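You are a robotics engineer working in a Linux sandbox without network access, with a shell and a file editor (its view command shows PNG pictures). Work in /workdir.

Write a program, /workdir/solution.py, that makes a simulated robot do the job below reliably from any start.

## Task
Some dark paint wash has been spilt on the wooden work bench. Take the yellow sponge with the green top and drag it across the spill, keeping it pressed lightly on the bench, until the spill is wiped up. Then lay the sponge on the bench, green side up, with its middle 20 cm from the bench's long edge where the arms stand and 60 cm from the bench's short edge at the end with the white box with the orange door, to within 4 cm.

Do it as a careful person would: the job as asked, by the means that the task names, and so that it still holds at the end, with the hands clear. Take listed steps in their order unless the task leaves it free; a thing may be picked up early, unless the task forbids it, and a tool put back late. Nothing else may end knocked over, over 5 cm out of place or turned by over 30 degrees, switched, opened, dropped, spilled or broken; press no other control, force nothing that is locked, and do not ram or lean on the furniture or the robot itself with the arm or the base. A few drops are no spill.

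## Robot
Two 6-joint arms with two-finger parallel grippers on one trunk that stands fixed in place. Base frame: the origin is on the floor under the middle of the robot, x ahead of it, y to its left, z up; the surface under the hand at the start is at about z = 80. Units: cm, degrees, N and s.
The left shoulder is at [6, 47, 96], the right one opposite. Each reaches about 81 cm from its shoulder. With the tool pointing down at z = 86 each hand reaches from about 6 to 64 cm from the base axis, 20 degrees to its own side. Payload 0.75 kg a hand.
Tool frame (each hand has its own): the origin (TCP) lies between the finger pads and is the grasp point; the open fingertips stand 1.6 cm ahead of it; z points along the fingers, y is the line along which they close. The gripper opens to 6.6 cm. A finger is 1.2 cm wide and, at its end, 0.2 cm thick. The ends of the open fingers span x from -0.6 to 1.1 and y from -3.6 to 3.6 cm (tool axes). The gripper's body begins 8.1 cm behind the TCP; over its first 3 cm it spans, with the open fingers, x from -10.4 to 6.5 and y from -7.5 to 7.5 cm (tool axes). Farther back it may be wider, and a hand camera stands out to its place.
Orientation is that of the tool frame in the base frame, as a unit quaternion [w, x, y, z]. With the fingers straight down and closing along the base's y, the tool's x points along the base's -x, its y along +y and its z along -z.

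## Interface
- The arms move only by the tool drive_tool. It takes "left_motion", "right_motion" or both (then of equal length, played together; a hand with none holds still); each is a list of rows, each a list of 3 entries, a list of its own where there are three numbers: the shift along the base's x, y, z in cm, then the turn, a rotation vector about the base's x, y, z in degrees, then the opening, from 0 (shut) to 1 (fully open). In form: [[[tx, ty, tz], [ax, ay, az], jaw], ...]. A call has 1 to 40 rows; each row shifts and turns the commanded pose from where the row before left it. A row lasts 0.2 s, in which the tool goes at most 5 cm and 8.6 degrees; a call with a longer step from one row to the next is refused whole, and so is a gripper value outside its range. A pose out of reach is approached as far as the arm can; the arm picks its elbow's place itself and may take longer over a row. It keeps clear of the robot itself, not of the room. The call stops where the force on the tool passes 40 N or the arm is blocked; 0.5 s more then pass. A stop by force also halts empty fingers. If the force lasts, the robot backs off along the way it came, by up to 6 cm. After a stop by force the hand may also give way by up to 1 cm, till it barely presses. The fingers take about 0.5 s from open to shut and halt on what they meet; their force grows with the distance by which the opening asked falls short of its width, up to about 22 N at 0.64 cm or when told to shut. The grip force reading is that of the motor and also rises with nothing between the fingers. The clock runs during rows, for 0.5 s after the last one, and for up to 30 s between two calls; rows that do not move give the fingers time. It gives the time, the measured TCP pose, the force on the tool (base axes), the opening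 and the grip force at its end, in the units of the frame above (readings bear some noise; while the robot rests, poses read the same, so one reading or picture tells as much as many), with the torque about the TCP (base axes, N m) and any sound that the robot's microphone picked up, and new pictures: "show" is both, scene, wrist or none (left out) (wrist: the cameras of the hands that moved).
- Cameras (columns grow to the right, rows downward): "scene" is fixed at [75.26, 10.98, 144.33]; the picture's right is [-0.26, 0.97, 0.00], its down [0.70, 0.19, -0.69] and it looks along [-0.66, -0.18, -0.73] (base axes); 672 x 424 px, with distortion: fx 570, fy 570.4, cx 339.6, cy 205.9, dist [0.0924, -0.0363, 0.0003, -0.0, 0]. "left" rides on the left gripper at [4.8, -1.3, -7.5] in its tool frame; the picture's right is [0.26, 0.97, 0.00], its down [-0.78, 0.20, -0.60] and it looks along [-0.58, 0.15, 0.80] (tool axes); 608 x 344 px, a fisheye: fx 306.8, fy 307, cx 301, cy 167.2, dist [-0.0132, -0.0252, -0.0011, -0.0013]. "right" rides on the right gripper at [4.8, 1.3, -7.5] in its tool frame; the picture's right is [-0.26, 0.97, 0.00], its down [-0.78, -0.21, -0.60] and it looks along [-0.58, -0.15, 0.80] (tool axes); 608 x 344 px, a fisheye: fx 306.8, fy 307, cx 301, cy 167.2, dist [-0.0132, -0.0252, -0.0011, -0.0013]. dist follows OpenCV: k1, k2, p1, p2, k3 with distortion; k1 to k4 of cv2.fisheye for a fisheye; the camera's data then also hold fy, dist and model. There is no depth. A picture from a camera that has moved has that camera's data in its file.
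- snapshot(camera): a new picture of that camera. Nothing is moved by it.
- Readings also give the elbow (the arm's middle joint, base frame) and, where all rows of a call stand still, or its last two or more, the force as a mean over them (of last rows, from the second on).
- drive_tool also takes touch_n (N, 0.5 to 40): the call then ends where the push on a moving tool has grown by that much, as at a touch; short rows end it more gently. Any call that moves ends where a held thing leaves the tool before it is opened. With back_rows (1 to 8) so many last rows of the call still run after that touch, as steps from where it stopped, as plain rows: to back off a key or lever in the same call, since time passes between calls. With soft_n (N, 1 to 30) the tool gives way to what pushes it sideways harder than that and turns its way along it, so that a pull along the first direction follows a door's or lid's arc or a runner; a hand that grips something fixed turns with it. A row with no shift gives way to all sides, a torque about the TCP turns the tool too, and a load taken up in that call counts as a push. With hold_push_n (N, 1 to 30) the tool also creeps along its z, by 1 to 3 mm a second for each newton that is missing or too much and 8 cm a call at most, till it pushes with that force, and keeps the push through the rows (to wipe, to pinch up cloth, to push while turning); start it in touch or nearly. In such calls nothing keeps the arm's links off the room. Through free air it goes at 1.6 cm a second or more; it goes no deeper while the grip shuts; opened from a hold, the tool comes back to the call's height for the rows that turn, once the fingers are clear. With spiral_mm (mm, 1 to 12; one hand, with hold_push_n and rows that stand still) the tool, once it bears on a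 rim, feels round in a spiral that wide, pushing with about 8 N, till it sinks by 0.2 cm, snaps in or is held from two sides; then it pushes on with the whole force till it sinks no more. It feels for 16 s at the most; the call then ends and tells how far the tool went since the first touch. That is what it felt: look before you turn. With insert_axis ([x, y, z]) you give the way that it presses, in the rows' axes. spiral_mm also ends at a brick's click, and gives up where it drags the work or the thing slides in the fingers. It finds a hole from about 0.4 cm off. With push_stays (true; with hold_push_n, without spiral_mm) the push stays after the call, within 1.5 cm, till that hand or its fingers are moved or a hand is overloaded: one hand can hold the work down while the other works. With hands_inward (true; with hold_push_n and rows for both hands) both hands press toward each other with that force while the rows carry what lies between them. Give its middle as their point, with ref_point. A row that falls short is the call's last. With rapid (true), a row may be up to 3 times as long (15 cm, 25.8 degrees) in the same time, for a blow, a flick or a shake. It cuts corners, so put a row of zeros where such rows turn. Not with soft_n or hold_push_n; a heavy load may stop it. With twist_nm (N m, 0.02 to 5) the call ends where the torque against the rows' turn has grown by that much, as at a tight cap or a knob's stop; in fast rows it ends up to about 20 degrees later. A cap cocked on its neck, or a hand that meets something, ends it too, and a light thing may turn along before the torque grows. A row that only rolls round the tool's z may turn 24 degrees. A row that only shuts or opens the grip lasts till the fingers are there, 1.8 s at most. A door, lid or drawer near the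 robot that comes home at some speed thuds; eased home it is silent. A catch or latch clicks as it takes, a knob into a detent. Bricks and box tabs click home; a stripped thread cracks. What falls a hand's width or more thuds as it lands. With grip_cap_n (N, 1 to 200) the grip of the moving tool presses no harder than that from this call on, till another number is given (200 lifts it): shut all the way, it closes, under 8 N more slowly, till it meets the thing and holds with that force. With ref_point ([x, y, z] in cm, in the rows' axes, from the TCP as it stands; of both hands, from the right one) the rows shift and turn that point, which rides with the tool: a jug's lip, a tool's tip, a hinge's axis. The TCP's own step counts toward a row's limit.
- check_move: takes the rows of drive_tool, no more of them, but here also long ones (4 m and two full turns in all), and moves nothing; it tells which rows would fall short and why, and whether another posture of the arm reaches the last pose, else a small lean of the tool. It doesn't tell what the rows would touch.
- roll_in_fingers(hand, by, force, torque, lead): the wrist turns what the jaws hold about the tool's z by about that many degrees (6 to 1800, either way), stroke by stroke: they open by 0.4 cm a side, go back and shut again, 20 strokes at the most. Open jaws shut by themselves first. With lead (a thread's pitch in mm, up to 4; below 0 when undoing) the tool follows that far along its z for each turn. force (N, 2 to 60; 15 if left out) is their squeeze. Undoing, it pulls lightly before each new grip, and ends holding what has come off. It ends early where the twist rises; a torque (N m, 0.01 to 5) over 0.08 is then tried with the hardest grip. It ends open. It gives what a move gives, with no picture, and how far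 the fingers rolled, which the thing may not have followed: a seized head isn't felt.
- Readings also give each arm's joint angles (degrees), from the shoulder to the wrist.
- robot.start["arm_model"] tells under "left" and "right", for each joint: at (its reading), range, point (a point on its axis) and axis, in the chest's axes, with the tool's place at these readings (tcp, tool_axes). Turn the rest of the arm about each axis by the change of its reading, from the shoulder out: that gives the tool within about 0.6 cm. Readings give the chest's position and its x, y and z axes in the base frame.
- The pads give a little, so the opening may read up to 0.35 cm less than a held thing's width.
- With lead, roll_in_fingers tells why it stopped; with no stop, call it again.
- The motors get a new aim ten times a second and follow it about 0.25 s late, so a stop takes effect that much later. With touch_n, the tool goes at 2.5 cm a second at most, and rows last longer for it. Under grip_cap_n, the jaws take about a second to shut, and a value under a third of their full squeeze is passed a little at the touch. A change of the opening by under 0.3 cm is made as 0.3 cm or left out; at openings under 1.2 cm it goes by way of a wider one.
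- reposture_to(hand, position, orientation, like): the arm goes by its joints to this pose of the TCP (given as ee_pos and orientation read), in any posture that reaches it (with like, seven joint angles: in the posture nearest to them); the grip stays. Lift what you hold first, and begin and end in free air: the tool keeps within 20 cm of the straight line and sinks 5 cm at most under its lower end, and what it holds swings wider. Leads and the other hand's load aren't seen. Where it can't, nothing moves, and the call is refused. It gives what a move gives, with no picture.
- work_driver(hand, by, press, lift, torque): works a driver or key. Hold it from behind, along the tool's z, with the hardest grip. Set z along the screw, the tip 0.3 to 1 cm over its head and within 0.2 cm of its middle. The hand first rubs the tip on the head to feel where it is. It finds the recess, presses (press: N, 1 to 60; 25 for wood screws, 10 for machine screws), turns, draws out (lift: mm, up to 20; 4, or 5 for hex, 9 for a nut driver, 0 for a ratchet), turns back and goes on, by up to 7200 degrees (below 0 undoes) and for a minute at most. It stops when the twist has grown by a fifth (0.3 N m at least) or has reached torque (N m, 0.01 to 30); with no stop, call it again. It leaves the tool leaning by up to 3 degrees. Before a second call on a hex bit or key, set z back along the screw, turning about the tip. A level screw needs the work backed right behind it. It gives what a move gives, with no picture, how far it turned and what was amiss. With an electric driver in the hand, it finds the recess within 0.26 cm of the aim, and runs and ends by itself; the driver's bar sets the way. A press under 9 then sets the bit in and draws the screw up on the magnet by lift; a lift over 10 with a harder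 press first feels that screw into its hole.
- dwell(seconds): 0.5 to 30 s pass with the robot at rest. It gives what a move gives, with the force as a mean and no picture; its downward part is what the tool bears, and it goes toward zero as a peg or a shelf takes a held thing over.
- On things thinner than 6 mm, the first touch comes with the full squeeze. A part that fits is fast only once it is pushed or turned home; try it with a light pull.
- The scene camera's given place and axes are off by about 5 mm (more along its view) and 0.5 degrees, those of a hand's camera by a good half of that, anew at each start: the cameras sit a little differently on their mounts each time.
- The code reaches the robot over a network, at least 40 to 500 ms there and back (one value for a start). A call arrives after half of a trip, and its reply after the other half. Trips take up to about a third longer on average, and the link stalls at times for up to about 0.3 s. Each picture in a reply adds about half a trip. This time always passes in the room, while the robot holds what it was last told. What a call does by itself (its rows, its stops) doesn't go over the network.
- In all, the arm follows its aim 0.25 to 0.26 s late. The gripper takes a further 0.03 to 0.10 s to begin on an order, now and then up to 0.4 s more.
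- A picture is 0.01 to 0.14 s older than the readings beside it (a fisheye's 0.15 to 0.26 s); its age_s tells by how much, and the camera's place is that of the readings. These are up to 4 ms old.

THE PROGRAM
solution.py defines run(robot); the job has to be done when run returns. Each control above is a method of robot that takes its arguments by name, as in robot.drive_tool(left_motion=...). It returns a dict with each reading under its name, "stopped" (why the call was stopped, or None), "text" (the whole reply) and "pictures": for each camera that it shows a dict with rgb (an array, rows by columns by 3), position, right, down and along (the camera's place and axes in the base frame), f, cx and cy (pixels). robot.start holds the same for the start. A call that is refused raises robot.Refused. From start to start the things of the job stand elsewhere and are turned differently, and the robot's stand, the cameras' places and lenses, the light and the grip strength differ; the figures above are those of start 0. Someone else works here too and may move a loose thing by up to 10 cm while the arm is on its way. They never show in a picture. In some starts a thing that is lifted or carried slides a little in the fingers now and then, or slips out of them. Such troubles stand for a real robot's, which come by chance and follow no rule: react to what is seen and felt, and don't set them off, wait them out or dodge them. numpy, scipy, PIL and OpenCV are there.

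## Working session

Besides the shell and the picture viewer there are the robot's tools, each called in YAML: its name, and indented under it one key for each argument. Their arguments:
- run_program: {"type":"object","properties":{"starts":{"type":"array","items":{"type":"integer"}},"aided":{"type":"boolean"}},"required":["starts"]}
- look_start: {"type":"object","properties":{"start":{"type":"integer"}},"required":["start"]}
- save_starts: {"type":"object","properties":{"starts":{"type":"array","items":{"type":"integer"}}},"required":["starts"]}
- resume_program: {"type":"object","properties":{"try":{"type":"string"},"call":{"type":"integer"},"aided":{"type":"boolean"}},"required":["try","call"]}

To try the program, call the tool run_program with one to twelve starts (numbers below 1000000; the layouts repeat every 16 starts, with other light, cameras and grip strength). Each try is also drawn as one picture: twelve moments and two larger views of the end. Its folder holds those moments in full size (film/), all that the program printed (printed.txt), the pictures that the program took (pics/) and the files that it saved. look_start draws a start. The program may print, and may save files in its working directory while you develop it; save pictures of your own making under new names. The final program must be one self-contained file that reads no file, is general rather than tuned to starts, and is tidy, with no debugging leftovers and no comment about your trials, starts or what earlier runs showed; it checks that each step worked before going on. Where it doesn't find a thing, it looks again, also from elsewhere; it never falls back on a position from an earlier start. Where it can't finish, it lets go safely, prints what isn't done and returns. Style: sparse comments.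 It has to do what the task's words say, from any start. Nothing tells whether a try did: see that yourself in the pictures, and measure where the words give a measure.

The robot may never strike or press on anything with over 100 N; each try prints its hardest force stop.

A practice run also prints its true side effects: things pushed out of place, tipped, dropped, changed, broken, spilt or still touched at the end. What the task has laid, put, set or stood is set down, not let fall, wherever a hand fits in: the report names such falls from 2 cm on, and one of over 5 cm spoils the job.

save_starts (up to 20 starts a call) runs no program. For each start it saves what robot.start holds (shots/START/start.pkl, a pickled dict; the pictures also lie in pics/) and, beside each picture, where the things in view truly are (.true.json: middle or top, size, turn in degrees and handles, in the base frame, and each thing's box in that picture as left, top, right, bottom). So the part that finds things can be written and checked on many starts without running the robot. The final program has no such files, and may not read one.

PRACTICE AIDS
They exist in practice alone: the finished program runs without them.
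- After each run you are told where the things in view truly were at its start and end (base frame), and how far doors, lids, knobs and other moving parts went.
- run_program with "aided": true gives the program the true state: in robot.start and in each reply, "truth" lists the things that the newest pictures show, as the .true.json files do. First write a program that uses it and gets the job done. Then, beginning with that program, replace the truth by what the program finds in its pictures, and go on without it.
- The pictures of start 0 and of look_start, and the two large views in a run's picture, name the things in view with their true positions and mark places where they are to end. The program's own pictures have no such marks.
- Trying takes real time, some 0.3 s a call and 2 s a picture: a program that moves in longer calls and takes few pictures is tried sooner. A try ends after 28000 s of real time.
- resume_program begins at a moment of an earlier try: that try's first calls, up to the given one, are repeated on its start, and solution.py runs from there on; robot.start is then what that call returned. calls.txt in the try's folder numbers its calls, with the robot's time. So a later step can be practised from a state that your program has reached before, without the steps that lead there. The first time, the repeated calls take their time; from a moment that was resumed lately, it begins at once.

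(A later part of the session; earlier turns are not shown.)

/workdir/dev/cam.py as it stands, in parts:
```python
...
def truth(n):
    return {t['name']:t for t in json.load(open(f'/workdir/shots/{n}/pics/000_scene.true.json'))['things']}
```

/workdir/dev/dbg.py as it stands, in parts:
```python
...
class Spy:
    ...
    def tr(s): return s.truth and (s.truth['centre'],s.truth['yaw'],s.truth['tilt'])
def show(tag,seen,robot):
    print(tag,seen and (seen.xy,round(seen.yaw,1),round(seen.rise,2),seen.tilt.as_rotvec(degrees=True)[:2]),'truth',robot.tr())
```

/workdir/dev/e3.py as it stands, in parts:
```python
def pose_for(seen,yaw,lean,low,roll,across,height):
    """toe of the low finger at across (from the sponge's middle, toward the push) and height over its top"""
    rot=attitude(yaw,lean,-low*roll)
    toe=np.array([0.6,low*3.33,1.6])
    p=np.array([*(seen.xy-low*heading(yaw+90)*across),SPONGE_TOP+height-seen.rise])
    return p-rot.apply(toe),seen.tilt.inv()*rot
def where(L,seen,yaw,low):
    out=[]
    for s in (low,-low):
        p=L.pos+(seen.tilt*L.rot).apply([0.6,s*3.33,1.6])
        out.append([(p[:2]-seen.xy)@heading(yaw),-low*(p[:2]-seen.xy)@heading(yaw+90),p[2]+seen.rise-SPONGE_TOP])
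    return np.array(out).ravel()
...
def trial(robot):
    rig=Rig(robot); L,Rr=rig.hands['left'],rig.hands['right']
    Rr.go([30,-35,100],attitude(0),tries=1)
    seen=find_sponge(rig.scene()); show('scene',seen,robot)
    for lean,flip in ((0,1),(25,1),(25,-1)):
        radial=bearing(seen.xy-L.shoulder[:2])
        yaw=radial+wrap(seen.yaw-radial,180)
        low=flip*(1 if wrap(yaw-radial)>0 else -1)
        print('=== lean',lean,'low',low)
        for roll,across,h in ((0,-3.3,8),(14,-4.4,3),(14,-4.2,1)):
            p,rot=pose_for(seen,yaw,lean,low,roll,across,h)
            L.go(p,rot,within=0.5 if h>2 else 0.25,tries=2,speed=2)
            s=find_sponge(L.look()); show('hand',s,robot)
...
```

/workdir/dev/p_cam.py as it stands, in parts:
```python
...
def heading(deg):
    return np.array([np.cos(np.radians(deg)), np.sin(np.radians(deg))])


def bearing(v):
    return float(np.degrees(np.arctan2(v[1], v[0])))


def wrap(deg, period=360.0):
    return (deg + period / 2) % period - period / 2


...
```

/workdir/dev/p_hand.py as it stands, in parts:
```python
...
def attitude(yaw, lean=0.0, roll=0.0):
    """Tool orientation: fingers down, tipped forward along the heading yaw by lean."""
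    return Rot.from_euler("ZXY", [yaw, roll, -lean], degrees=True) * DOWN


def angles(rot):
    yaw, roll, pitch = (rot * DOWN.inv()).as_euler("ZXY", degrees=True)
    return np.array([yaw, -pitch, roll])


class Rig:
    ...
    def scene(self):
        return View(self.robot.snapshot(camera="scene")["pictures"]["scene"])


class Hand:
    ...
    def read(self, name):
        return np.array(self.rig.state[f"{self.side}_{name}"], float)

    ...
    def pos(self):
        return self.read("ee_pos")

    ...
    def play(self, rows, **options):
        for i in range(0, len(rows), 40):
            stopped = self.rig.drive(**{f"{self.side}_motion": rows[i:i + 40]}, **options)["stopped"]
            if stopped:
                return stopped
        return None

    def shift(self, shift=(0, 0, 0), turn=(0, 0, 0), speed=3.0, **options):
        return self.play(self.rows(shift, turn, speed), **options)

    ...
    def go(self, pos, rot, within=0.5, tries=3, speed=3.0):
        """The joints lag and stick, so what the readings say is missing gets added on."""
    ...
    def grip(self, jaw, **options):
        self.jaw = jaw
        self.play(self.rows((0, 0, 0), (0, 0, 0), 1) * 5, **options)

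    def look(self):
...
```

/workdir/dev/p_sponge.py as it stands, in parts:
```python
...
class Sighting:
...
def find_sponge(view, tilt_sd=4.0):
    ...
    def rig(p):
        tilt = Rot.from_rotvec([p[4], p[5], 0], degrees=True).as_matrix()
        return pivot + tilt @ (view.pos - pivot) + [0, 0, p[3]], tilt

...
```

View /workdir/dev/m.jpg

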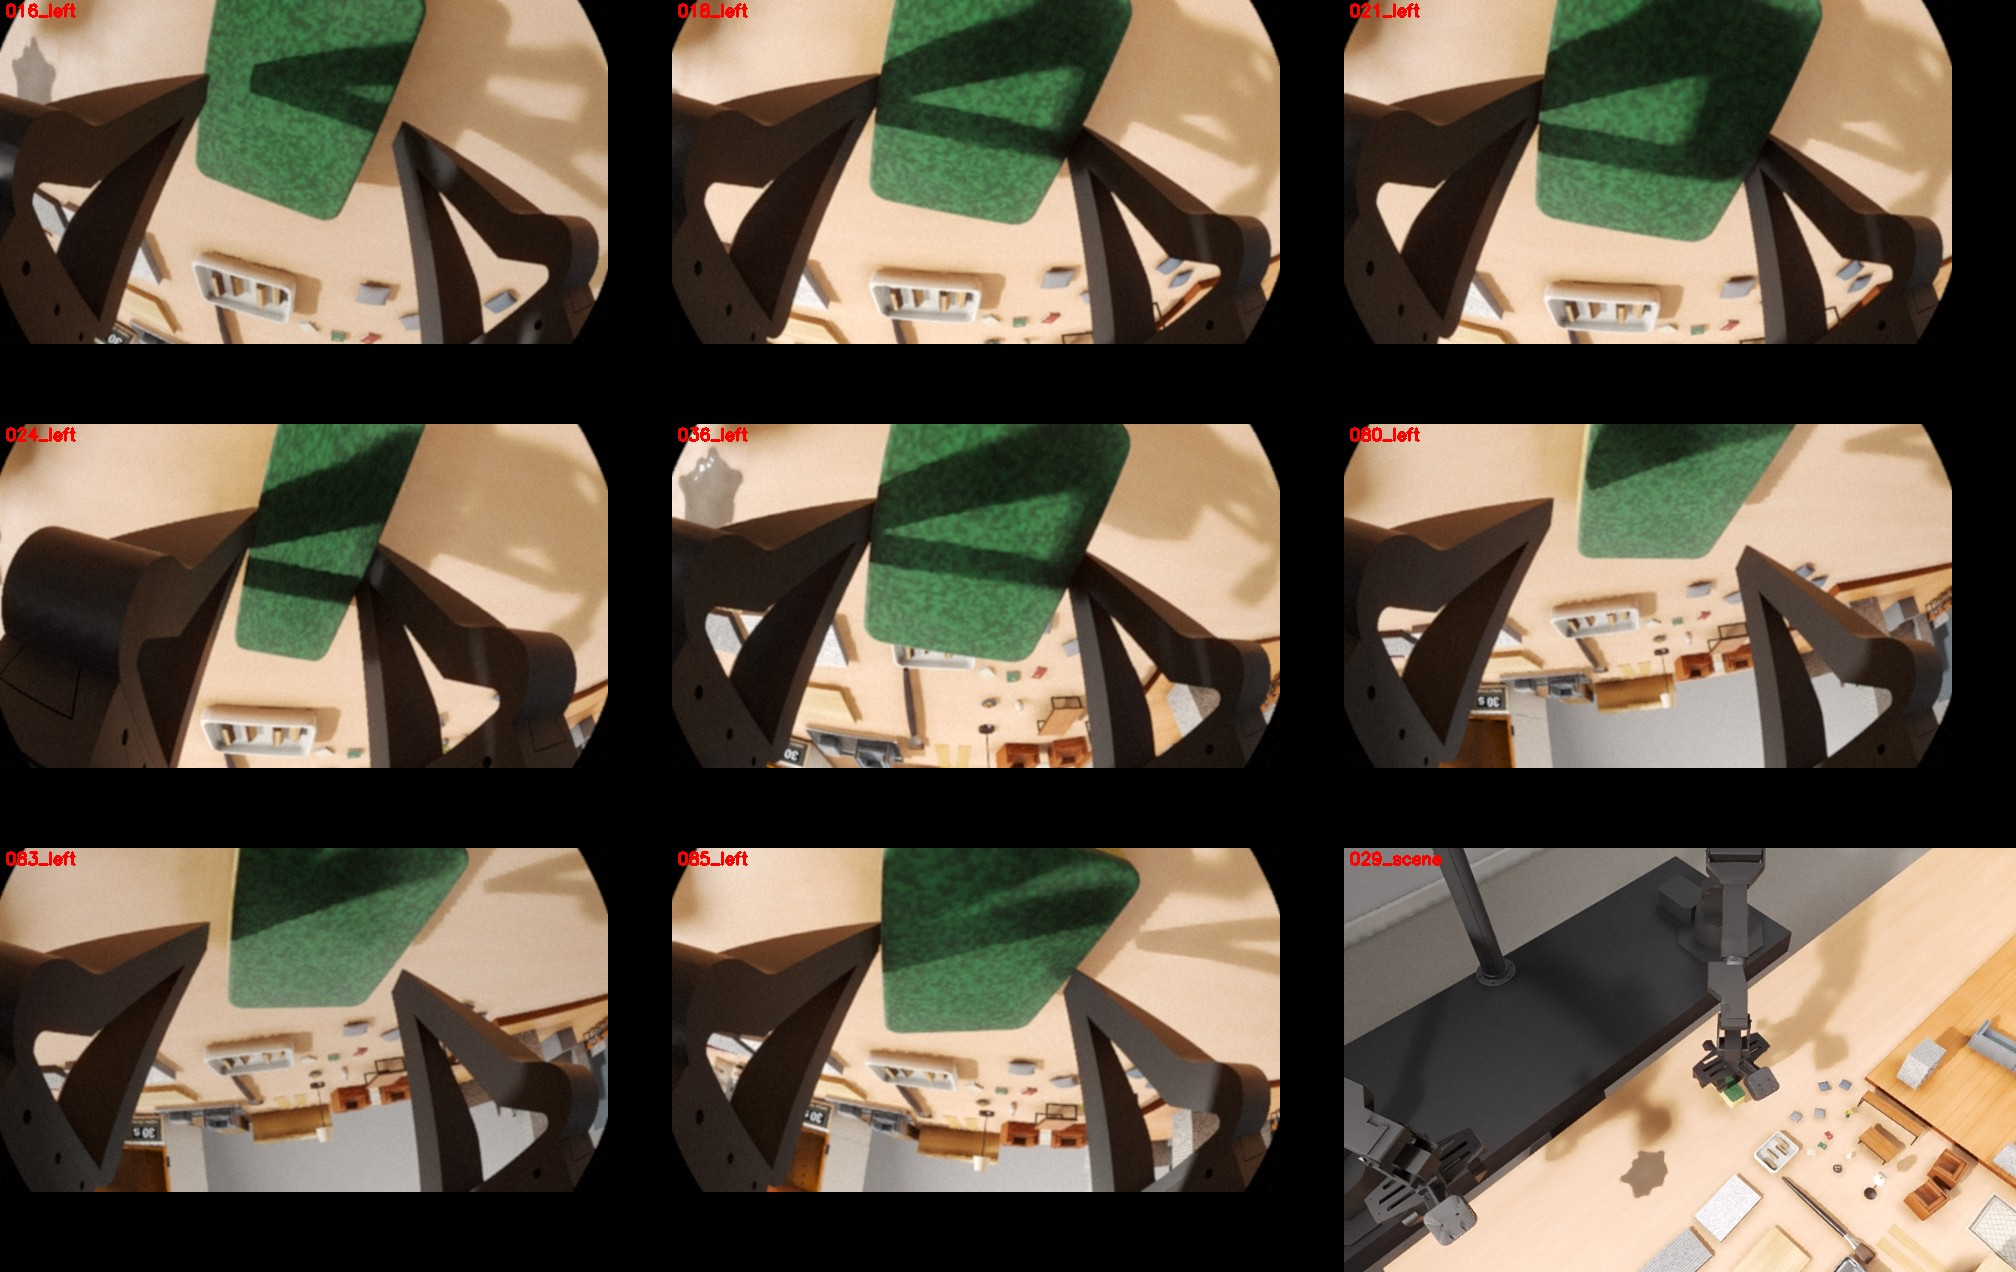

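```bash
cd /workdir; python3 - <<'E'
s=open('dev/e3.py').read()
i=s.index("    for lean,flip in")
s=s[:i]+'''    for lean,flip in ((25,-1),(25,1),(0,-1)):
        radial=bearing(seen.xy-L.shoulder[:2])
        yaw=radial+wrap(seen.yaw-radial,180)
        low=flip*(1 if wrap(yaw-radial)>0 else -1)
        print('=== lean',lean,'low',low)
        robot.verbose=False
        for roll,across,h in ((0,-3.3,8),(14,-4.4,3),(14,-4.2,1)):
            p,rot=pose_for(seen,yaw,lean,low,roll,across,h)
            L.go(p,rot,within=0.5 if h>2 else 0.25,tries=2,speed=2)
            s=find_sponge(L.look())
            if s is None: s=find_sponge(rig.scene()); show('scene again',s,robot)
            seen=s or seen; yaw+=wrap(seen.yaw-yaw,180)
        show('hand',s,robot)
        L.go(*pose_for(seen,yaw,lean,low,14,-4.0,-0.7),within=.25,tries=2,speed=.6); print('toes',where(L,seen,yaw,low))
        robot.verbose=True
        ok=True
        for roll,across,h in ((14,-3.4,-.7),(14,-2.9,-.7),(14,-2.4,-.7),(11,-2.2,-.7),(8,-2.0,-.7),(5,-1.8,-.75),(2,-1.6,-.8),(0,-1.5,-1.2)):
            L.go(*pose_for(seen,yaw,lean,low,roll,across,h),within=.01,tries=1,speed=.5)
            s=find_sponge(L.look(),8); print('step',roll,across,'toes',where(L,seen,yaw,low),'rel',s and where(L,s,yaw,low),s and np.round(wrap(s.yaw-angles(seen.tilt*L.rot)[0],180),1),robot.tr())
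            if robot.truth['tilt']>12: ok=False; break
        if ok:
            L.go(*pose_for(seen,yaw,lean,low,0,-1.5,-2.2),within=.3,tries=2,speed=.5)
            L.grip(0.7); L.look(); print(robot.tr())
            L.grip(1.0)
        for i in range(4):
            L.shift([0,0,1.5],speed=.75)
            s=find_sponge(L.look(),8); print('lift','toes',where(L,seen,yaw,low),'rel',s and where(L,s,yaw,low),robot.tr())
        if robot.truth['centre'][2]>82: return
        L.go(L.pos+[0,0,5],L.rot,tries=1,speed=1.5)
        s=find_sponge(L.look()); show('after',s,robot)
        seen=s or find_sponge(rig.scene())
'''
open('dev/e4.py','w').write(s)
E
cat dev/p_cam.py dev/p_sponge.py dev/p_hand.py dev/dbg.py dev/e4.py > solution.py
```

```text
(no output)
```

run_program:
  starts: [3]
  aided: true

```text
start 3: the program ran to its end; ended at 127 s after 122 calls; force stops 0; side effects: sponge was laid on the spill, not wiped over it; picture: runs/008_start3/film.png
truly, at the start (base frame, cm): sponge middle [37.5, 16.8, 81.6], turned -11.0 degrees; bench front strip top [35.0, 65.0, 80.0], turned -90.0 degrees; white brick panel middle [54.5, -1.0, 80.5], turned -88.0 degrees; miniature cushion middle [51.0, 22.5, 80.4], turned -86.0 degrees; miniature cushion middle [50.4, 32.4, 80.4], turned -122.0 degrees; grey brick panel middle [55.0, -14.5, 80.5], turned -93.0 degrees; miniature cushion middle [53.8, 26.6, 80.4], turned -55.0 degrees; miniature log middle [52.9, 16.0, 80.7], turned -90.0 degrees; miniature cushion middle [53.2, 35.8, 80.4], turned -78.0 degrees; miniature log middle [54.1, 11.2, 80.7], turned -90.0 degrees; miniature log middle [53.2, 12.9, 80.7], turned -90.0 degrees; miniature log middle [53.8, 14.8, 80.7], turned -90.0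 degrees; log dish middle [53.5, 13.5, 80.7], turned -90.0 degrees; miniature potted palm middle [58.0, 30.0, 81.1], turned -70.0 degrees; miniature book middle [58.0, 24.0, 80.2], turned -105.0 degrees; miniature book middle [58.6, 21.3, 80.2], turned -80.0 degrees
truly, at the end (base frame, cm): sponge middle [38.4, 19.6, 81.6], turned -13.0 degrees; bench front strip top [35.0, 65.0, 80.0], turned -90.0 degrees; miniature cushion middle [51.0, 22.5, 80.4], turned -86.0 degrees; miniature log middle [52.9, 16.0, 80.7], turned -90.0 degrees; miniature log middle [53.8, 14.8, 80.7], turned -90.0 degrees; miniature log middle [53.2, 12.9, 80.7], turned -90.0 degrees; log dish middle [53.5, 13.5, 80.7], turned -90.0 degrees; miniature cushion middle [53.8, 26.6, 80.4], turned -55.0 degrees; miniature log middle [54.1, 11.2, 80.7], turned -90.0 degrees; miniature cushion middle [50.4, 32.4, 80.4], turned -122.0 degrees; miniature book middle [58.0, 18.6, 80.2], turned -55.0 degrees; miniature book middle [58.0, 24.0, 80.2], turned -105.0 degrees; miniature book middle [58.6, 21.3, 80.2], turned -80.0 degrees; miniature potted palm middle [58.0, 30.0, 81.1], turned -70.0 degrees; miniature cushion middle [53.2, 35.8, 80.4], turned -78.0 degrees; miniature fruit bowl middle [63.5, 19.5, 80.4], turned -90.0 degrees
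  0.26 -0.16] p [38.27 18.04 84.65] [-10.4   0.4   4.1] F [11.7, -11.5, -4.0] g 6.6 0.1 
step 8 -2.0 toes [ 0.06 -2.   -0.48  0.01  4.59  0.45] rel [-0.13 -3.27 -0.69 -0.17  3.33  0.22] 0.2 ([38.3, 18.9, 81.6], -12.0, 0)
  #102 106s l d [ 0.02  0.3  -0.44] p [38.27 18.31 84.15] [-10.9  -0.1   0.7] F [11.2, -11.2, -3.8] g 6.6 0.1 
step 5 -1.8 toes [-0.03 -1.85 -0.79 -0.02  4.79 -0.25] rel [-0.3  -3.27 -1.05 -0.3   3.37 -0.54] 0.7 ([38.3, 19.0, 81.6], -12.0, 0)
  #104 108s l d [ 0.08  0.32 -0.16] p [38.37 18.61 84.01] [-10.8   0.2  -1.9] F [11.7, -11.1, -5.2] g 6.6 0.0 
step 2 -1.6 toes [ 0.03 -1.62 -0.78  0.02  5.04 -0.55] rel [-0.33 -3.27 -1.11 -0.34  3.39 -0.9 ] 0.5 ([38.4, 19.2, 81.6], -12.0, 0)
  #106 109s l d [ 0.01  0.18 -0.53] p [38.27 18.87 83.44] [-10.8   0.4  -4.2] F [11.7, -11.0, -3.8] g 6.6 0.1 
step 0 -1.5 toes [-0.11 -1.45 -1.22 -0.12  5.21 -1.25] rel [-0.51 -3.3  -1.53 -0.53  3.36 -1.61] 0.4 ([38.4, 19.3, 81.6], -12.0, 0)
  #108 111s l d [ 0.11 -0.08 -0.96] p [38.47 18.67 83.33] [-11.    1.4  -4.7] F [1.7, -1.8, -0.4] g 6.6 0.0 
  #109 113s l d [-0.09  0.12 -0.85] p [38.4  18.91 82.9 ] [-10.8   0.8  -4.1] F [-8.7, 7.7, 2.3] g 6.6 0.1 
  #110 115s l d [0. 0. 0.] p [38.41 18.87 82.93] [-10.8   0.7  -4. ] F [-10.1, 8.1, 2.0] g 4.75 4.1 
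([38.5, 19.4, 81.6], -13.0, 0)
  #112 117s l d [0. 0. 0.] p [38.41 18.86 82.9 ] [-10.8   0.6  -3.9] F [-10.6, 8.6, 1.4] g 6.55 0.0 
  #113 118s l d [0.  0.  1.5] p [38.19 19.02 83.21] [-10.9  -0.7  -3.3] F [0.1, 0.3, -5.7] g 6.55 0.0 
lift toes [-0.26 -1.29 -1.49 -0.26  5.37 -1.42] rel [-0.67 -3.29 -1.82 -0.68  3.37 -1.8 ] ([38.5, 19.5, 81.6], -13.0, 0)
  #115 120s l d [0.  0.  1.5] p [38.09 19.07 84.27] [-10.9  -1.3  -3.1] F [0.4, 0.3, -8.6] g 6.55 0.0 
lift toes [-0.38 -1.25 -0.44 -0.38  5.4  -0.34] rel [-0.73 -3.3  -0.75 -0.74  3.36 -0.71] ([38.4, 19.6, 81.6], -13.0, 0)
  #117 122s l d [0.  0.  1.5] p [38.19 18.99 85.73] [-10.9  -1.3  -3.2] F [0.3, 0.6, -9.9] g 6.55 0.1 
lift toes [-0.27 -1.32  1.03 -0.27  5.34  1.11] rel [-0.62 -3.36  0.72 -0.63  3.3   0.75] ([38.4, 19.6, 81.6], -13.0, 0)
  #119 124s l d [0.  0.  1.5] p [38.21 18.96 87.23] [-10.9  -1.3  -3.2] F [0.7, 0.4, -8.6] g 6.55 0.1 
lift toes [-0.24 -1.34  2.53 -0.24  5.32  2.61] rel [-0.59 -3.38  2.18 -0.59  3.28  2.26] ([38.4, 19.6, 81.6], -13.0, 0)
  #121 126s l d [0. 0. 5.] p [38.41 18.81 92.09] [-10.9  -1.3  -3.2] F [0.5, 0.3, -8.9] g 6.55 0.1 
after (array([38.24, 18.88]), 168.1, -0.23, array([ 3.17, -0.24])) truth ([38.4, 19.6, 81.6], -13.0, 0)
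```

```bash
cd /workdir; d=$(ls -d runs/* | tail -1); echo $d; cut -c1-170 $d/printed.txt | head -90
```

```text
runs/008_start3
  #1 3s r d [ -5.01 -29.37  -3.8 ] p [ 30.02 -34.93 100.46] [-0.1 -0.8 -0. ] F [11.1, 6.3, 3.6] g 6.6 0.2 
scene (array([36.68, 16.69]), 168.9, 0.03, array([0.07, 0.06])) truth ([37.5, 16.8, 81.6], -11.0, 0)
=== lean 25 low -1
hand (array([36.69, 16.42]), 169.5, 0.12, array([ 3.53, -1.61])) truth ([37.5, 16.8, 81.6], -11.0, 0)
toes [-0.08 -4.17 -0.53 -0.05  2.3   1.07]
  #12 16s l d [ 0.2   0.74 -0.17] p [36.32 15.92 84.4 ] [-11.1  23.4  10.4] F [2.6, -5.6, 2.6] g 6.6 0.1 
step 14 -3.4 toes [-0.18 -3.37 -1.15 -0.14  3.09  0.48] rel [-0.09 -3.34 -1.24 -0.04  3.11  0.41] 0.6 ([37.5, 16.8, 81.6], -11.0, 0)
  #14 18s l d [0.23 0.44 0.44] p [36.46 16.54 84.11] [-10.6  23.4  10.9] F [5.2, -10.1, -2.7] g 6.6 0.0 
step 14 -2.9 toes [-0.13 -2.71 -1.47 -0.15  3.73  0.22] rel [-0.07 -3.32 -1.53 -0.08  3.12  0.17] -0.2 ([37.7, 17.4, 81.6], -11.0, 0)
  #16 20s l d [0.18 0.31 0.73] p [36.67 16.94 84.43] [-10.9  23.6  10.6] F [7.8, -12.7, -5.7] g 6.6 0.0 
step 14 -2.4 toes [-0.01 -2.29 -1.13  0.01  4.16  0.52] rel [-0.01 -3.26 -1.23  0.01  3.18  0.46] 0.0 ([37.8, 17.7, 81.6], -11.0, 0)
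  #18 21s l d [0.03 0.23 0.26] p [36.76 17.18 84.78] [-10.5  24.3   7.5] F [7.4, -11.6, -5.5] g 6.6 0.1 
step 11 -2.2 toes [ 0.07 -2.17 -0.62  0.05  4.36  0.67] rel [ 0.03 -3.3  -0.78  0.02  3.22  0.55] -0.0 ([37.8, 17.9, 81.6], -11.0, 0)
  #20 23s l d [-0.    0.3  -0.24] p [36.71 17.47 84.55] [-10.7  24.1   4.2] F [8.0, -11.7, -6.0] g 6.6 0.1 
step 8 -2.0 toes [-0.05 -2.02 -0.68 -0.04  4.57  0.24] rel [-0.18 -3.28 -0.92 -0.16  3.31  0.04] 0.1 ([37.8, 18.0, 81.6], -11.0, 0)
  #22 24s l d [ 0.1   0.32 -0.23] p [36.78 17.72 84.31] [-10.2  24.    1.3] F [8.1, -11.7, -6.1] g 6.6 0.0 
step 5 -1.8 toes [ 0.   -1.87 -0.77 -0.05  4.77 -0.18] rel [-0.29 -3.32 -1.1  -0.34  3.31 -0.46] -0.8 ([37.9, 18.2, 81.6], -11.0, 0)
  #24 26s l d [ 0.09  0.36 -0.21] p [36.96 18.13 84.11] [-10.9  24.1  -1.9] F [9.3, -12.2, -6.6] g 6.6 0.1 
step 2 -1.6 toes [ 0.06 -1.54 -0.79  0.1   5.12 -0.57] rel [-0.3  -3.28 -1.19 -0.27  3.37 -0.93] 0.3 ([38.0, 18.4, 81.6], -12.0, 0)
  #26 28s l d [-0.06  0.11 -0.52] p [36.87 18.15 83.75] [-10.4  24.2  -3.8] F [8.6, -11.7, -5.9] g 6.6 0.0 
step 0 -1.5 toes [-0.   -1.59 -1.04 -0.01  5.07 -1.04] rel [-0.43 -3.37 -1.45 -0.44  3.29 -1.41] 0.2 ([38.0, 18.4, 81.6], -12.0, 0)
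  #28 30s l d [ 0.03  0.09 -1.16] p [37.08 18.06 83.65] [-10.4  25.2  -5. ] F [2.4, -3.8, 4.9] g 6.6 0.0 
  #29 32s l d [-0.18  0.18 -1.06] p [36.81 18.28 82.7 ] [-10.6  24.   -4.2] F [-4.1, 4.3, 3.2] g 6.6 0.1 
  #30 34s l d [0. 0. 0.] p [36.78 18.34 82.63] [-10.6  23.8  -4. ] F [-4.7, 3.9, 4.9] g 4.75 3.7 
([38.1, 18.5, 81.6], -12.0, 0)
  #32 36s l d [0. 0. 0.] p [36.79 18.33 82.62] [-10.6  23.8  -4. ] F [-4.1, 4.8, 2.6] g 6.58 0.2 
  #33 37s l d [0.  0.  1.5] p [36.33 18.81 82.53] [-10.5  22.3  -2.7] F [0.0, 0.9, -9.8] g 6.58 0.0 
lift toes [-0.71 -1.01 -2.32 -0.72  5.65 -2.2 ] rel [-1.14 -3.28 -2.84 -1.15  3.37 -2.62] ([38.1, 18.9, 81.6], -13.0, 0)
  #35 39s l d [0.  0.  1.5] p [36.35 18.83 84.02] [-10.5  22.3  -2.7] F [-0.3, 0.1, -10.5] g 6.58 0.0 
lift toes [-0.7  -0.99 -0.83 -0.7   5.67 -0.71] rel [-1.15 -3.28 -1.25 -1.16  3.38 -1.11] ([38.1, 18.9, 81.6], -13.0, 0)
  #37 41s l d [0.  0.  1.5] p [36.42 18.8  85.57] [-10.5  22.3  -2.7] F [0.4, 0.3, -10.9] g 6.58 0.0 
lift toes [-0.62 -1.01  0.72 -0.63  5.65  0.84] rel [-1.04 -3.31  0.29 -1.05  3.35  0.44] ([38.1, 18.9, 81.6], -13.0, 0)
  #39 43s l d [0.  0.  1.5] p [36.48 18.72 86.96] [-10.5  22.3  -2.7] F [0.9, -0.6, -10.1] g 6.58 0.1 
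lift toes [-0.55 -1.07  2.11 -0.56  5.59  2.23] rel [-1.01 -3.39  1.68 -1.02  3.27  1.84] ([38.1, 18.9, 81.6], -13.0, 0)
  #41 45s l d [0. 0. 5.] p [36.59 18.67 92.08] [-10.4  22.3  -2.8] F [1.3, -0.3, -9.1] g 6.58 0.0 
after (array([37.58, 18.48]), 168.3, -0.29, array([ 3.51, -0.69])) truth ([38.1, 18.9, 81.6], -13.0, 0)
=== lean 25 low 1
hand (array([38.09, 18.91]), 169.5, -0.59, array([3.38, 1.1 ])) truth ([38.1, 18.9, 81.6], -13.0, 0)
toes [-0.01 -3.9  -0.76 -0.01  2.57  0.85]
  #53 57s l d [-0.08 -0.49  0.06] p [37.75 19.73 85.25] [-11.1  26.5 -16.8] F [-8.1, 6.2, 2.7] g 6.58 0.1 
step 14 -3.4 toes [-0.35 -3.57 -0.99 -0.37  2.9   0.59] rel [-0.33 -3.54 -1.02 -0.34  2.93  0.55] 0.1 ([38.1, 18.9, 81.6], -13.0, 0)
  #55 59s l d [ 0.22 -0.71  0.3 ] p [38.1 19.1 85.5] [-11.2  26.7 -17. ] F [-7.9, 8.3, 1.3] g 6.58 0.0 
step 14 -2.9 toes [ 0.12 -3.01 -0.74  0.09  3.46  0.85] rel [ 0.1  -3.32 -0.76  0.08  3.15  0.82] -0.6 ([38.1, 18.6, 81.6], -13.0, 0)
  #57 61s l d [-0.22 -0.57  0.05] p [37.78 18.55 85.55] [-11.1  26.7 -17. ] F [-7.3, 9.3, 3.1] g 6.58 0.0 
step 14 -2.4 toes [-0.1  -2.41 -0.69 -0.11  4.06  0.9 ] rel [-0.03 -3.33 -0.71 -0.03  3.14  0.86] 0.1 ([37.9, 18.1, 81.6], -12.0, 0)
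  #59 63s l d [ 0.04 -0.34 -0.15] p [37.84 18.13 85.38] [-10.6  26.5 -14.8] F [-7.9, 9.2, 3.1] g 6.58 0.2 
step 11 -2.2 toes [ 0.01 -2.1  -0.75  0.04  4.42  0.59] rel [ 0.2  -3.31 -0.71  0.22  3.22  0.58] -0.8 ([37.9, 17.9, 81.6], -13.0, 0)
  #61 64s l d [-0.08 -0.23 -0.14] p [37.8  17.95 85.33] [-10.8  26.9 -11. ] F [-7.5, 9.9, 3.1] g 6.58 0.1 
step 8 -2.0 toes [ 0.03 -2.06 -0.61  0.03  4.53  0.31] rel [ 0.42 -3.42 -0.45  0.41  3.19  0.4 ] -0.7 ([37.9, 17.9, 81.6], -12.0, 0)
  #63 66s l d [-0.09 -0.36 -0.3 ] p [37.73 17.57 84.96] [-10.8  26.6  -8.2] F [-7.0, 10.5, 2.5] g 6.58 0.1 
step 5 -1.8 toes [ 0.03 -1.78 -0.82  0.02  4.85 -0.23] rel [ 0.52 -3.3  -0.59  0.49  3.34 -0.08] -0.9 ([37.9, 17.8, 81.6], -13.0, 0)
  #65 68s l d [-0.08 -0.27 -0.15] p [37.66 17.32 84.75] [-10.7  26.8  -4.8] F [-7.4, 10.2, 3.0] g 6.58 0.0 
step 2 -1.6 toes [ 0.01 -1.63 -0.84  0.    5.02 -0.65] rel [ 0.59 -3.33 -0.5   0.57  3.33 -0.4 ] -1.2 ([37.9, 17.7, 81.6], -13.0, 0)
  #67 70s l d [-0.04 -0.18 -0.45] p [37.54 17.14 84.39] [-10.7  26.8  -3.2] F [-7.5, 10.9, 3.4] g 6.58 0.0 
step 0 -1.5 toes [-0.07 -1.48 -1.11 -0.09  5.18 -1.1 ] rel [ 0.57 -3.32 -0.7   0.55  3.34 -0.76] -1.1 ([37.9, 17.5, 81.6], -13.0, 0)
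  #69 72s l d [ 0.08 -0.   -1.09] p [37.68 16.96 83.24] [-10.6  26.6  -2.8] F [-7.1, 9.5, 2.9] g 6.58 0.0 
  #70 74s l d [0. 0. 0.] p [37.83 16.9  83.31] [-10.3  26.8  -3. ] F [-2.0, 2.9, 0.6] g 4.8 4.0 stopped in row 4 (left hand): the held thing left the tool; the commanded 
([38.0, 17.3, 81.6], -11.0, 0)
  #72 76s l d [0. 0. 0.] p [37.84 16.9  83.32] [-10.3  26.8  -3. ] F [-1.6, 1.7, -1.3] g 6.6 0.0 
  #73 77s l d [0.  0.  1.5] p [37.57 17.24 83.56] [-10.3  25.5  -1.9] F [-0.2, 0.3, -9.8] g 6.6 0.0 
lift toes [-0.12 -1.63 -1.87 -0.09  5.03 -2.01] rel [ 0.36 -3.36 -1.49  0.38  3.3  -1.73] ([38.0, 17.6, 81.6], -12.0, 0)
  #75 79s l d [0.  0.  1.5] p [37.62 17.24 85.08] [-10.1  25.4  -1.8] F [0.1, 0.0, -10.0] g 6.6 0.2 
lift toes [-0.09 -1.64 -0.34 -0.03  5.02 -0.49] rel [ 0.42 -3.33  0.05  0.47  3.33 -0.2 ] ([38.0, 17.7, 81.6], -12.0, 0)
  #77 81s l d [0.  0.  1.5] p [37.63 17.21 86.63] [-9.9 25.5 -1.8] F [0.7, 1.2, -10.2] g 6.6 0.1 
lift toes [-0.08 -1.61  1.21 -0.    5.05  1.05] rel [ 0.38 -3.33  1.58  0.45  3.32  1.34] ([38.0, 17.7, 81.6], -12.0, 0)
  #79 83s l d [0.  0.  1.5] p [37.68 17.11 88.14] [-10.2  25.5  -1.9] F [0.8, 0.3, -9.8] g 6.6 0.1 
lift toes [ 0.   -1.52  2.71  0.04  5.14  2.57] rel [ 0.42 -3.22  3.13  0.46  3.44  2.9 ] ([38.0, 17.7, 81.6], -12.0, 0)
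  #81 85s l d [0. 0. 5.] p [37.83 16.97 93.06] [-10.1  25.4  -1.8] F [1.0, -0.3, -9.1] g 6.6 0.0 
after (array([37.55, 17.11]), 169.2, -0.25, array([ 2.95, -1.39])) truth ([38.0, 17.7, 81.6], -12.0, 0)
=== lean 0 low -1
hand (array([37.45, 17.1 ]), 169.1, 0.12, array([ 3.94, -0.51])) truth ([38.0, 17.7, 81.6], -12.0, 0)
toes [-0.12 -4.14 -0.69 -0.1   2.32  0.92]
  #92 97s l d [ 0.25  0.71 -0.01] p [37.84 16.55 84.23] [-10.7  -0.2  10.2] F [4.4, -5.7, 3.0] g 6.6 0.0 
step 14 -3.4 toes [-0.11 -3.31 -1.21 -0.13  3.15  0.42] rel [-0.11 -3.33 -1.28 -0.12  3.13  0.36] 0.1 ([38.0, 17.7, 81.6], -12.0, 0)
  #94 99s l d [0.18 0.39 0.5 ] p [37.95 17.09 84.01] [-10.7  -0.5  10.6] F [8.8, -10.9, -1.3] g 6.6 0.0 
step 14 -2.9 toes [-0.11 -2.75 -1.44 -0.13  3.7   0.23] rel [-0.1  -3.28 -1.52 -0.11  3.17  0.15] 0.1 ([38.1, 18.2, 81.6], -12.0, 0)
  #96 101s l d [0.17 0.34 0.72] p [38.06 17.55 84.2 ] [-11.1  -0.6  10.6] F [11.5, -12.0, -5.0] g 6.6 0.1 
step 14 -2.4 toes [-0.12 -2.27 -1.25 -0.09  4.18  0.42] rel [-0.11 -3.26 -1.37 -0.07  3.17  0.34] 0.5 ([38.2, 18.6, 81.6], -12.0, 0)
  #98 102s l d [0.12 0.19 0.38] p [38.25 17.79 84.58] [-10.9   0.6   7.4] F [11.7, -13.4, -5.3] g 6.6 0.0 
step 11 -2.2 toes [ 0.07 -2.12 -0.72  0.07  4.41  0.59] rel [-0.03 -3.25 -0.9  -0.01  3.29  0.4 ] 0.6 ([38.3, 18.8, 81.6], -12.0, 0)
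  #100 104s l d [-0.01  0.26 -0.16] p [38.27 18.04 84.65] [-10.4   0.4   4.1] F [11.7, -11.5, -4.0] g 6.6 0.1 
step 8 -2.0 toes [ 0.06 -2.   -0.48  0.01  4.59  0.45] rel [-0.13 -3.27 -0.69 -0.17  3.33  0.22] 0.2 ([38.3, 18.9, 81.6], -12.0, 0)
  #102 106s l d [ 0.02  0.3  -0.44] p [38.27 18.31 84.15] [-10.9  -0.1   0.7] F [11.2, -11.2, -3.8] g 6.6 0.1 
step 5 -1.8 toes [-0.03 -1.85 -0.79 -0.02  4.79 -0.25] rel [-0.3  -3.27 -1.05 -0.3   3.37 -0.54] 0.7 ([38.3, 19.0, 81.6], -12.0, 0)
  #104 108s l d [ 0.08  0.32 -0.16] p [38.37 18.61 84.01] [-10.8   0.2  -1.9] F [11.7, -11.1, -5.2] g 6.6 0.0 
step 2 -1.6 toes [ 0.03 -1.62 -0.78  0.02  5.04 -0.55] rel [-0.33 -3.27 -1.11 -0.34  3.39 -0.9 ] 0.5 ([38.4, 19.2, 81.6], -12.0, 0)
  #106 109s l d [ 0.01  0.18 -0.53] p [38.27 18.87 83.44] [-10.8   0.4  -4.2] F [11.7, -11.0, -3.8] g 6.6 0.1 
step 0 -1.5 toes [-0.11 -1.45 -1.22 -0.12  5.21 -1.25] rel [-0.51 -3.3  -1.53 -0.53  3.36 -1.61] 0.4 ([38.4, 19.3, 81.6], -12.0, 0)
  #108 111s l d [ 0.11 -0.08 -0.96] p [38.47 18.67 83.33] [-11.    1.4  -4.7] F [1.7, -1.8, -0.4] g 6.6 0.0 
  #109 113s l d [-0.09  0.12 -0.85] p [38.4  18.91 82.9 ] [-10.8   0.8  -4.1] F [-8.7, 7.7, 2.3] g 6.6 0.1 
```

```bash
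cd /workdir; python3 - <<'E'
s=open('dev/e3.py').read()
i=s.index("    for lean,flip in")
s=s[:i]+'''    lean=25
    radial=bearing(seen.xy-L.shoulder[:2])
    yaw=radial+wrap(seen.yaw-radial,180)
    low=(1 if wrap(yaw-radial)>0 else -1)
    robot.verbose=False
    for roll,across,h in ((0,-3.3,8),(14,-4.4,3),(14,-4.2,1)):
        p,rot=pose_for(seen,yaw,lean,low,roll,across,h)
        L.go(p,rot,within=0.5 if h>2 else 0.25,tries=2,speed=2)
        s=find_sponge(L.look())
        seen=s or seen; yaw+=wrap(seen.yaw-yaw,180)
    L.go(*pose_for(seen,yaw,lean,low,14,-4.0,-0.8),within=.25,tries=2,speed=.6)
    for roll,across,h in ((14,-3.2,-.8),(13,-2.6,-.8),(9,-2.3,-.8),(5,-2.0,-.8),(1,-1.8,-.9)):
        L.go(*pose_for(seen,yaw,lean,low,roll,across,h),within=.01,tries=1,speed=.3)
    s=find_sponge(L.look(),8); print('rel',where(L,s,yaw,low),robot.tr())
    L.go(*pose_for(s,yaw,lean,low,0,-3.3,-2.1),within=.3,tries=2,speed=.5)
    robot.verbose=True
    z0=L.pos[2]
    L.grip(0.0); L.look(); print(robot.tr())
    L.go(L.pos+[0,0,3],L.rot,tries=2)
    print('RESUME',robot.n)
    spill=np.array([38.5,-7.5]); sh=L.shoulder[:2]; r=np.linalg.norm(spill-sh); a=bearing(spill-sh)
    def pose(rr,t,z):
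        aa=a+np.degrees(t/r)
        return np.array([*(sh+rr*heading(aa)),z]),(Rot.from_euler('z',aa-radial,degrees=True)*seen.tilt.inv()*Rot.from_euler('z',radial-aa,degrees=True))*attitude(aa,lean)
    L.go(*pose(r-2,-9,z0+3),tries=3,speed=2); rig.scene(); L.look(); print(robot.tr())
    for i in range(8):
        L.shift([0,0,-.6],speed=.6); rig.scene(); print(robot.tr())
        if robot.truth['centre'][2]<81.65: break
    for i in range(2):
        L.shift([0,0,-.4],speed=.6); rig.scene(); print(robot.tr())
    def stroke(rr,t0,t1,**kw):
        rows=[]; p0,r0=pose(rr,t0,0)
        for t in np.linspace(t0,t1,int(abs(t1-t0)/1.)+1)[1:]:
            p,q=pose(rr,t,0); rows+=L.rows(p-p0,(q*r0.inv()).as_rotvec(degrees=True),2); p0,r0=p,q
        L.play(rows,**kw); rig.scene(); L.look(); print(robot.tr())
    stroke(r-2,-9,-2); stroke(r-2,-2,6); stroke(r-2,6,-9)
    L.shift([*(4*heading(a-8)),0],speed=1); rig.scene(); print(robot.tr())
    stroke(r+2,-9,5,hold_push_n=3,insert_axis=[0,0,-1]); print(rig.state['text'])
    stroke(r+2,5,-9,hold_push_n=3,insert_axis=[0,0,-1])
    L.go(L.pos+[0,0,3],L.rot,tries=2)
    L.go([41,10,z0+3],attitude(-46,lean),tries=2); rig.scene(); L.look()
    Rr.go([33,-12,100],attitude(0),tries=1); Rr.look()
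'''
open('dev/e5.py','w').write(s)
E
cat dev/p_cam.py dev/p_sponge.py dev/p_hand.py dev/dbg.py dev/e5.py > solution.py
```

```text
(no output)
```

run_program:
  starts: [3]
  aided: true

```text
start 3: the program ran to its end; ended at 81 s after 67 calls; force stops 0; side effects: sponge is still touched; picture: runs/009_start3/film.png
truly, at the start (base frame, cm): sponge middle [37.5, 16.8, 81.6], turned -11.0 degrees; bench front strip top [35.0, 65.0, 80.0], turned -90.0 degrees; white brick panel middle [54.5, -1.0, 80.5], turned -88.0 degrees; miniature cushion middle [51.0, 22.5, 80.4], turned -86.0 degrees; miniature cushion middle [50.4, 32.4, 80.4], turned -122.0 degrees; grey brick panel middle [55.0, -14.5, 80.5], turned -93.0 degrees; miniature cushion middle [53.8, 26.6, 80.4], turned -55.0 degrees; miniature log middle [52.9, 16.0, 80.7], turned -90.0 degrees; miniature cushion middle [53.2, 35.8, 80.4], turned -78.0 degrees; miniature log middle [54.1, 11.2, 80.7], turned -90.0 degrees; miniature log middle [53.2, 12.9, 80.7], turned -90.0 degrees; miniature log middle [53.8, 14.8, 80.7], turned -90.0 degrees; log dish middle [53.5, 13.5, 80.7], turned -90.0 degrees; miniature potted palm middle [58.0, 30.0, 81.1], turned -70.0 degrees; miniature book middle [58.0, 24.0, 80.2], turned -105.0 degrees; miniature book middle [58.6, 21.3, 80.2], turned -80.0 degrees
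truly, at the end (base frame, cm): sponge middle [41.3, 10.2, 86.7], turned -48.0 degrees; bench front strip top [35.0, 65.0, 80.0], turned -90.0 degrees; miniature log middle [53.2, 12.9, 80.7], turned -90.0 degrees; log dish middle [53.5, 13.5, 80.7], turned -90.0 degrees; miniature log middle [54.1, 11.2, 80.7], turned -90.0 degrees; miniature log middle [52.9, 16.0, 80.7], turned -90.0 degrees; miniature log middle [53.8, 14.8, 80.7], turned -90.0 degrees; miniature cushion middle [51.0, 22.5, 80.4], turned -86.0 degrees; white brick panel middle [54.5, -1.0, 80.5], turned -88.0 degrees; miniature book middle [58.0, 18.6, 80.2], turned -55.0 degrees; miniature book middle [58.6, 21.3, 80.2], turned -80.0 degrees; miniature cushion middle [53.8, 26.6, 80.4], turned -55.0 degrees; miniature book middle [58.0, 24.0, 80.2], turned -105.0 degrees; miniature cushion middle [50.4, 32.4, 80.4], turned -122.0 degrees; miniature fruit bowl middle [63.5, 19.5, 80.4], turned -90.0 degrees; miniature vase middle [63.5, 23.0, 80.8], turned -90.0 degrees
 F [-1.2, 2.1, 11.0] g 3.25 20.9 
([30.0, -9.2, 81.6], -69.0, 1)
  #39 45s l d [ 0.   0.  -0.4] p [29.68 -9.66 83.74] [-67.6  28.3  -1.9] F [0.3, 2.2, 12.0] g 3.25 20.8 
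([30.1, -9.3, 81.6], -69.0, 1)
  #41 47s l d [ 0.   0.  -0.4] p [29.74 -9.85 83.74] [-67.6  28.9  -1.9] F [0.9, 0.5, 16.3] g 3.25 21.0 
([30.1, -9.5, 81.6], -69.0, 0)
  #43 50s l d [6.1  2.95 0.  ] p [34.48 -7.68 83.54] [-62.4  29.3  -2.3] F [-5.6, -2.7, 11.1] g 3.27 21.6 
([34.8, -7.4, 81.6], -64.0, 0)
  #46 53s l d [6.52 4.17 0.  ] p [41.22 -3.6  83.31] [-55.1  29.2  -2.4] F [-6.9, 0.0, 10.2] g 3.27 21.2 
([41.4, -3.4, 81.6], -57.0, 0)
  #49 58s l d [-12.62  -7.13   0.  ] p [30.75 -9.37 83.13] [-66.9  28.8  -1.4] F [6.7, -4.0, 10.9] g 3.27 21.8 
([31.1, -8.9, 81.6], -68.0, 0)
  #52 61s l d [ 1.55 -3.69  0.  ] p [ 31.12 -13.18  83.05] [-67.5  28.5  -1.9] F [-8.4, 23.0, 7.9] g 3.25 20.3 
([31.5, -12.7, 81.6], -69.0, 0)
  #54 65s l d [12.61  6.99  0.  ] p [42.71 -7.01 82.78] [-55.9  28.3  -2.3] F [-11.2, 8.3, 6.5] g 3.25 21.5 
([43.0, -6.6, 81.6], -57.0, 0)
time_s: 64.8
left_ee_pos: [42.71, -7.01, 82.78]
left_orientation: [0.207, 0.45, 0.859, -0.132]
left_force: [-11.2, 8.3, 6.5]
left_wrist_torque: [0.13, -0.09, 0.05]
left_finger_gap: 3.25
left_gripper_force: 21.5
left_joint angles: [55.1, 52.1, 0.0, 56.1, 3.5, 43.6, -2.1]
left_elbow: [21.72, 24.6, 109.72]
right_ee_pos: [29.82, -35.12, 100.62]
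right_orientation: [0.001, 0.001, 1.0, 0.004]
right_force: [1.6, 1.9, -0.1]
right_wrist_torque: [-0.04, -0.02, -0.01]
right_finger_gap: 6.6
right_gripper_force: 0.2
right_joint angles: [26.1, -16.6, 0.0, 117.9, 0.5, 78.5, 26.1]
right_elbow: [3.4, -48.3, 126.38]
left joints allow a turn about the tool's z of: [170.0, -170.0]
chest position: [0.0, -0.01, 96.0]
chest axes: [[1.0, 0.0, 0.0002], [0.0, 1.0, 0.0], [-0.0002, 0.0, 1.0]]
  #57 70s l d [-12.61  -6.99   0.  ] p [ 32.37 -12.9   82.68] [-66.5  28.7  -1.3] F [8.1, -8.7, 9.4] g 3.3 22.1 
([32.8, -12.4, 81.6], -68.0, 0)
  #60 72s l d [0. 0. 3.] p [ 31.2  -12.56  82.7 ] [-67.1  25.9  -1.7] F [0.7, 2.6, -5.3] g 3.25 20.9 
  #61 73s l d [ 1.17 -0.34  2.98] p [ 31.84 -13.    84.66] [-66.8  27.3  -1.7] F [0.5, 0.5, -8.6] g 3.25 20.9 
  #62 76s l d [ 9.16 23.    1.5 ] p [41.06  9.52 88.12] [-46.4  26.2   0.3] F [11.5, -12.9, -3.7] g 3.25 21.3 
  #63 77s l d [-0.06  0.48 -1.96] p [41.14  9.84 87.71] [-46.   26.8  -0.1] F [3.6, -4.9, 4.0] g 3.25 21.0 
  #66 80s r d [ 3.18 23.13 -0.64] p [ 32.92 -12.35  99.97] [ 0.2  0.3 -0. ] F [-9.7, -14.1, -5.8] g 6.6 0.2
```

```bash
cd /workdir; d=$(ls -d runs/* | tail -1); echo $d; cut -c1-230 $d/printed.txt | head -48;  ls $d/pics/*.png | xargs -n1 basename | tr '\n' ' '
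```

```text
runs/009_start3
  #1 3s r d [ -5.01 -29.37  -3.8 ] p [ 29.99 -34.93 100.45] [-0.1 -0.8 -0. ] F [11.0, 6.2, 3.6] g 6.6 0.2 
scene (array([36.68, 16.68]), 168.9, 0.03, array([0.07, 0.06])) truth ([37.5, 16.8, 81.6], -11.0, 0)
rel [ 0.49 -3.3  -0.52  0.47  3.36 -0.45] ([37.5, 15.7, 81.6], -12.0, 0)
  #20 27s l d [0. 0. 0.] p [36.74 15.13 83.14] [-9.9 25.4 -3.7] F [-0.3, -0.3, 3.7] g 3.38 20.9 
([37.5, 15.5, 81.6], -11.0, 0)
  #22 28s l d [0. 0. 3.] p [36.35 15.68 84.19] [-9.4 23.5 -2.6] F [-1.4, 0.0, -10.3] g 3.25 20.9 
  #23 30s l d [ 0.39 -0.55  1.95] p [36.75 15.23 85.97] [-9.6 25.1 -3.5] F [0.9, 1.1, -9.6] g 3.25 20.3 
RESUME 23
  #24 33s l d [ -7.05 -24.93   0.19] p [ 30.1  -10.04  87.4 ] [-67.5  29.3  -3.9] F [-9.2, 20.2, -0.3] g 3.25 20.8 
  #25 34s l d [-0.4   0.34 -1.24] p [ 29.85 -10.    86.69] [-67.6  28.6  -2.4] F [1.5, -2.3, 5.5] g 3.25 21.0 
  #26 35s l d [-0.15  0.3  -0.53] p [29.7  -9.64 86.05] [-67.6  27.8  -1.9] F [1.0, 0.0, 3.4] g 3.25 20.6 
([30.1, -9.2, 83.9], -69.0, 1)
  #29 37s l d [ 0.   0.  -0.6] p [29.66 -9.58 85.61] [-67.6  27.6  -1.8] F [1.6, -2.7, 4.9] g 3.25 20.8 
([30.1, -9.2, 83.4], -69.0, 1)
  #31 39s l d [ 0.   0.  -0.6] p [29.63 -9.53 85.05] [-67.6  27.6  -1.8] F [2.0, -3.5, 5.3] g 3.25 20.3 
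([30.0, -9.1, 82.9], -69.0, 1)
  #33 40s l d [ 0.   0.  -0.6] p [29.62 -9.53 84.39] [-67.6  27.5  -1.8] F [1.0, -3.7, 6.0] g 3.25 21.1 
([30.0, -9.1, 82.3], -69.0, 1)
  #35 42s l d [ 0.   0.  -0.6] p [29.6  -9.47 83.89] [-67.6  27.7  -1.8] F [1.5, -4.2, 4.7] g 3.25 20.6 
([30.0, -9.1, 81.7], -69.0, 1)
  #37 44s l d [ 0.   0.  -0.6] p [29.65 -9.59 83.75] [-67.5  27.9  -1.8] F [-1.2, 2.1, 11.0] g 3.25 20.9 
([30.0, -9.2, 81.6], -69.0, 1)
  #39 45s l d [ 0.   0.  -0.4] p [29.68 -9.66 83.74] [-67.6  28.3  -1.9] F [0.3, 2.2, 12.0] g 3.25 20.8 
([30.1, -9.3, 81.6], -69.0, 1)
  #41 47s l d [ 0.   0.  -0.4] p [29.74 -9.85 83.74] [-67.6  28.9  -1.9] F [0.9, 0.5, 16.3] g 3.25 21.0 
([30.1, -9.5, 81.6], -69.0, 0)
  #43 50s l d [6.1  2.95 0.  ] p [34.48 -7.68 83.54] [-62.4  29.3  -2.3] F [-5.6, -2.7, 11.1] g 3.27 21.6 
([34.8, -7.4, 81.6], -64.0, 0)
  #46 53s l d [6.52 4.17 0.  ] p [41.22 -3.6  83.31] [-55.1  29.2  -2.4] F [-6.9, 0.0, 10.2] g 3.27 21.2 
([41.4, -3.4, 81.6], -57.0, 0)
  #49 58s l d [-12.62  -7.13   0.  ] p [30.75 -9.37 83.13] [-66.9  28.8  -1.4] F [6.7, -4.0, 10.9] g 3.27 21.8 
([31.1, -8.9, 81.6], -68.0, 0)
  #52 61s l d [ 1.55 -3.69  0.  ] p [ 31.12 -13.18  83.05] [-67.5  28.5  -1.9] F [-8.4, 23.0, 7.9] g 3.25 20.3 
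([31.5, -12.7, 81.6], -69.0, 0)
  #54 65s l d [12.61  6.99  0.  ] p [42.71 -7.01 82.78] [-55.9  28.3  -2.3] F [-11.2, 8.3, 6.5] g 3.25 21.5 
([43.0, -6.6, 81.6], -57.0, 0)
time_s: 64.8
left_ee_pos: [42.71, -7.01, 82.78]
left_orientation: [0.207, 0.45, 0.859, -0.132]
left_force: [-11.2, 8.3, 6.5]
left_wrist_torque: [0.13, -0.09, 0.05]
left_finger_gap: 3.25
left_gripper_force: 21.5
left_joint angles: [55.1, 52.1, 0.0, 56.1, 3.5, 43.6, -2.1]
left_elbow: [21.72, 24.6, 109.72]
right_ee_pos: [29.82, -35.12, 100.62]
right_orientation: [0.001, 0.001, 1.0, 0.004]
right_force: [1.6, 1.9, -0.1]
000_left.png 000_right.png 000_scene.png 002_scene.png 005_left.png 008_left.png 011_left.png 020_left.png 025_left.png 032_scene.png 033_left.png 035_scene.png 037_scene.png 039_scene.png 041_scene.png 043_scene.png 045_scene.png 047_scene.png 049_scene.png 050_left.png 052_scene.png 053_left.png 055_scene.png 056_left.png 058_scene.png 060_scene.png 061_left.png 063_scene.png 064_left.png 070_scene.png 071_left.png 073_right.png 
```

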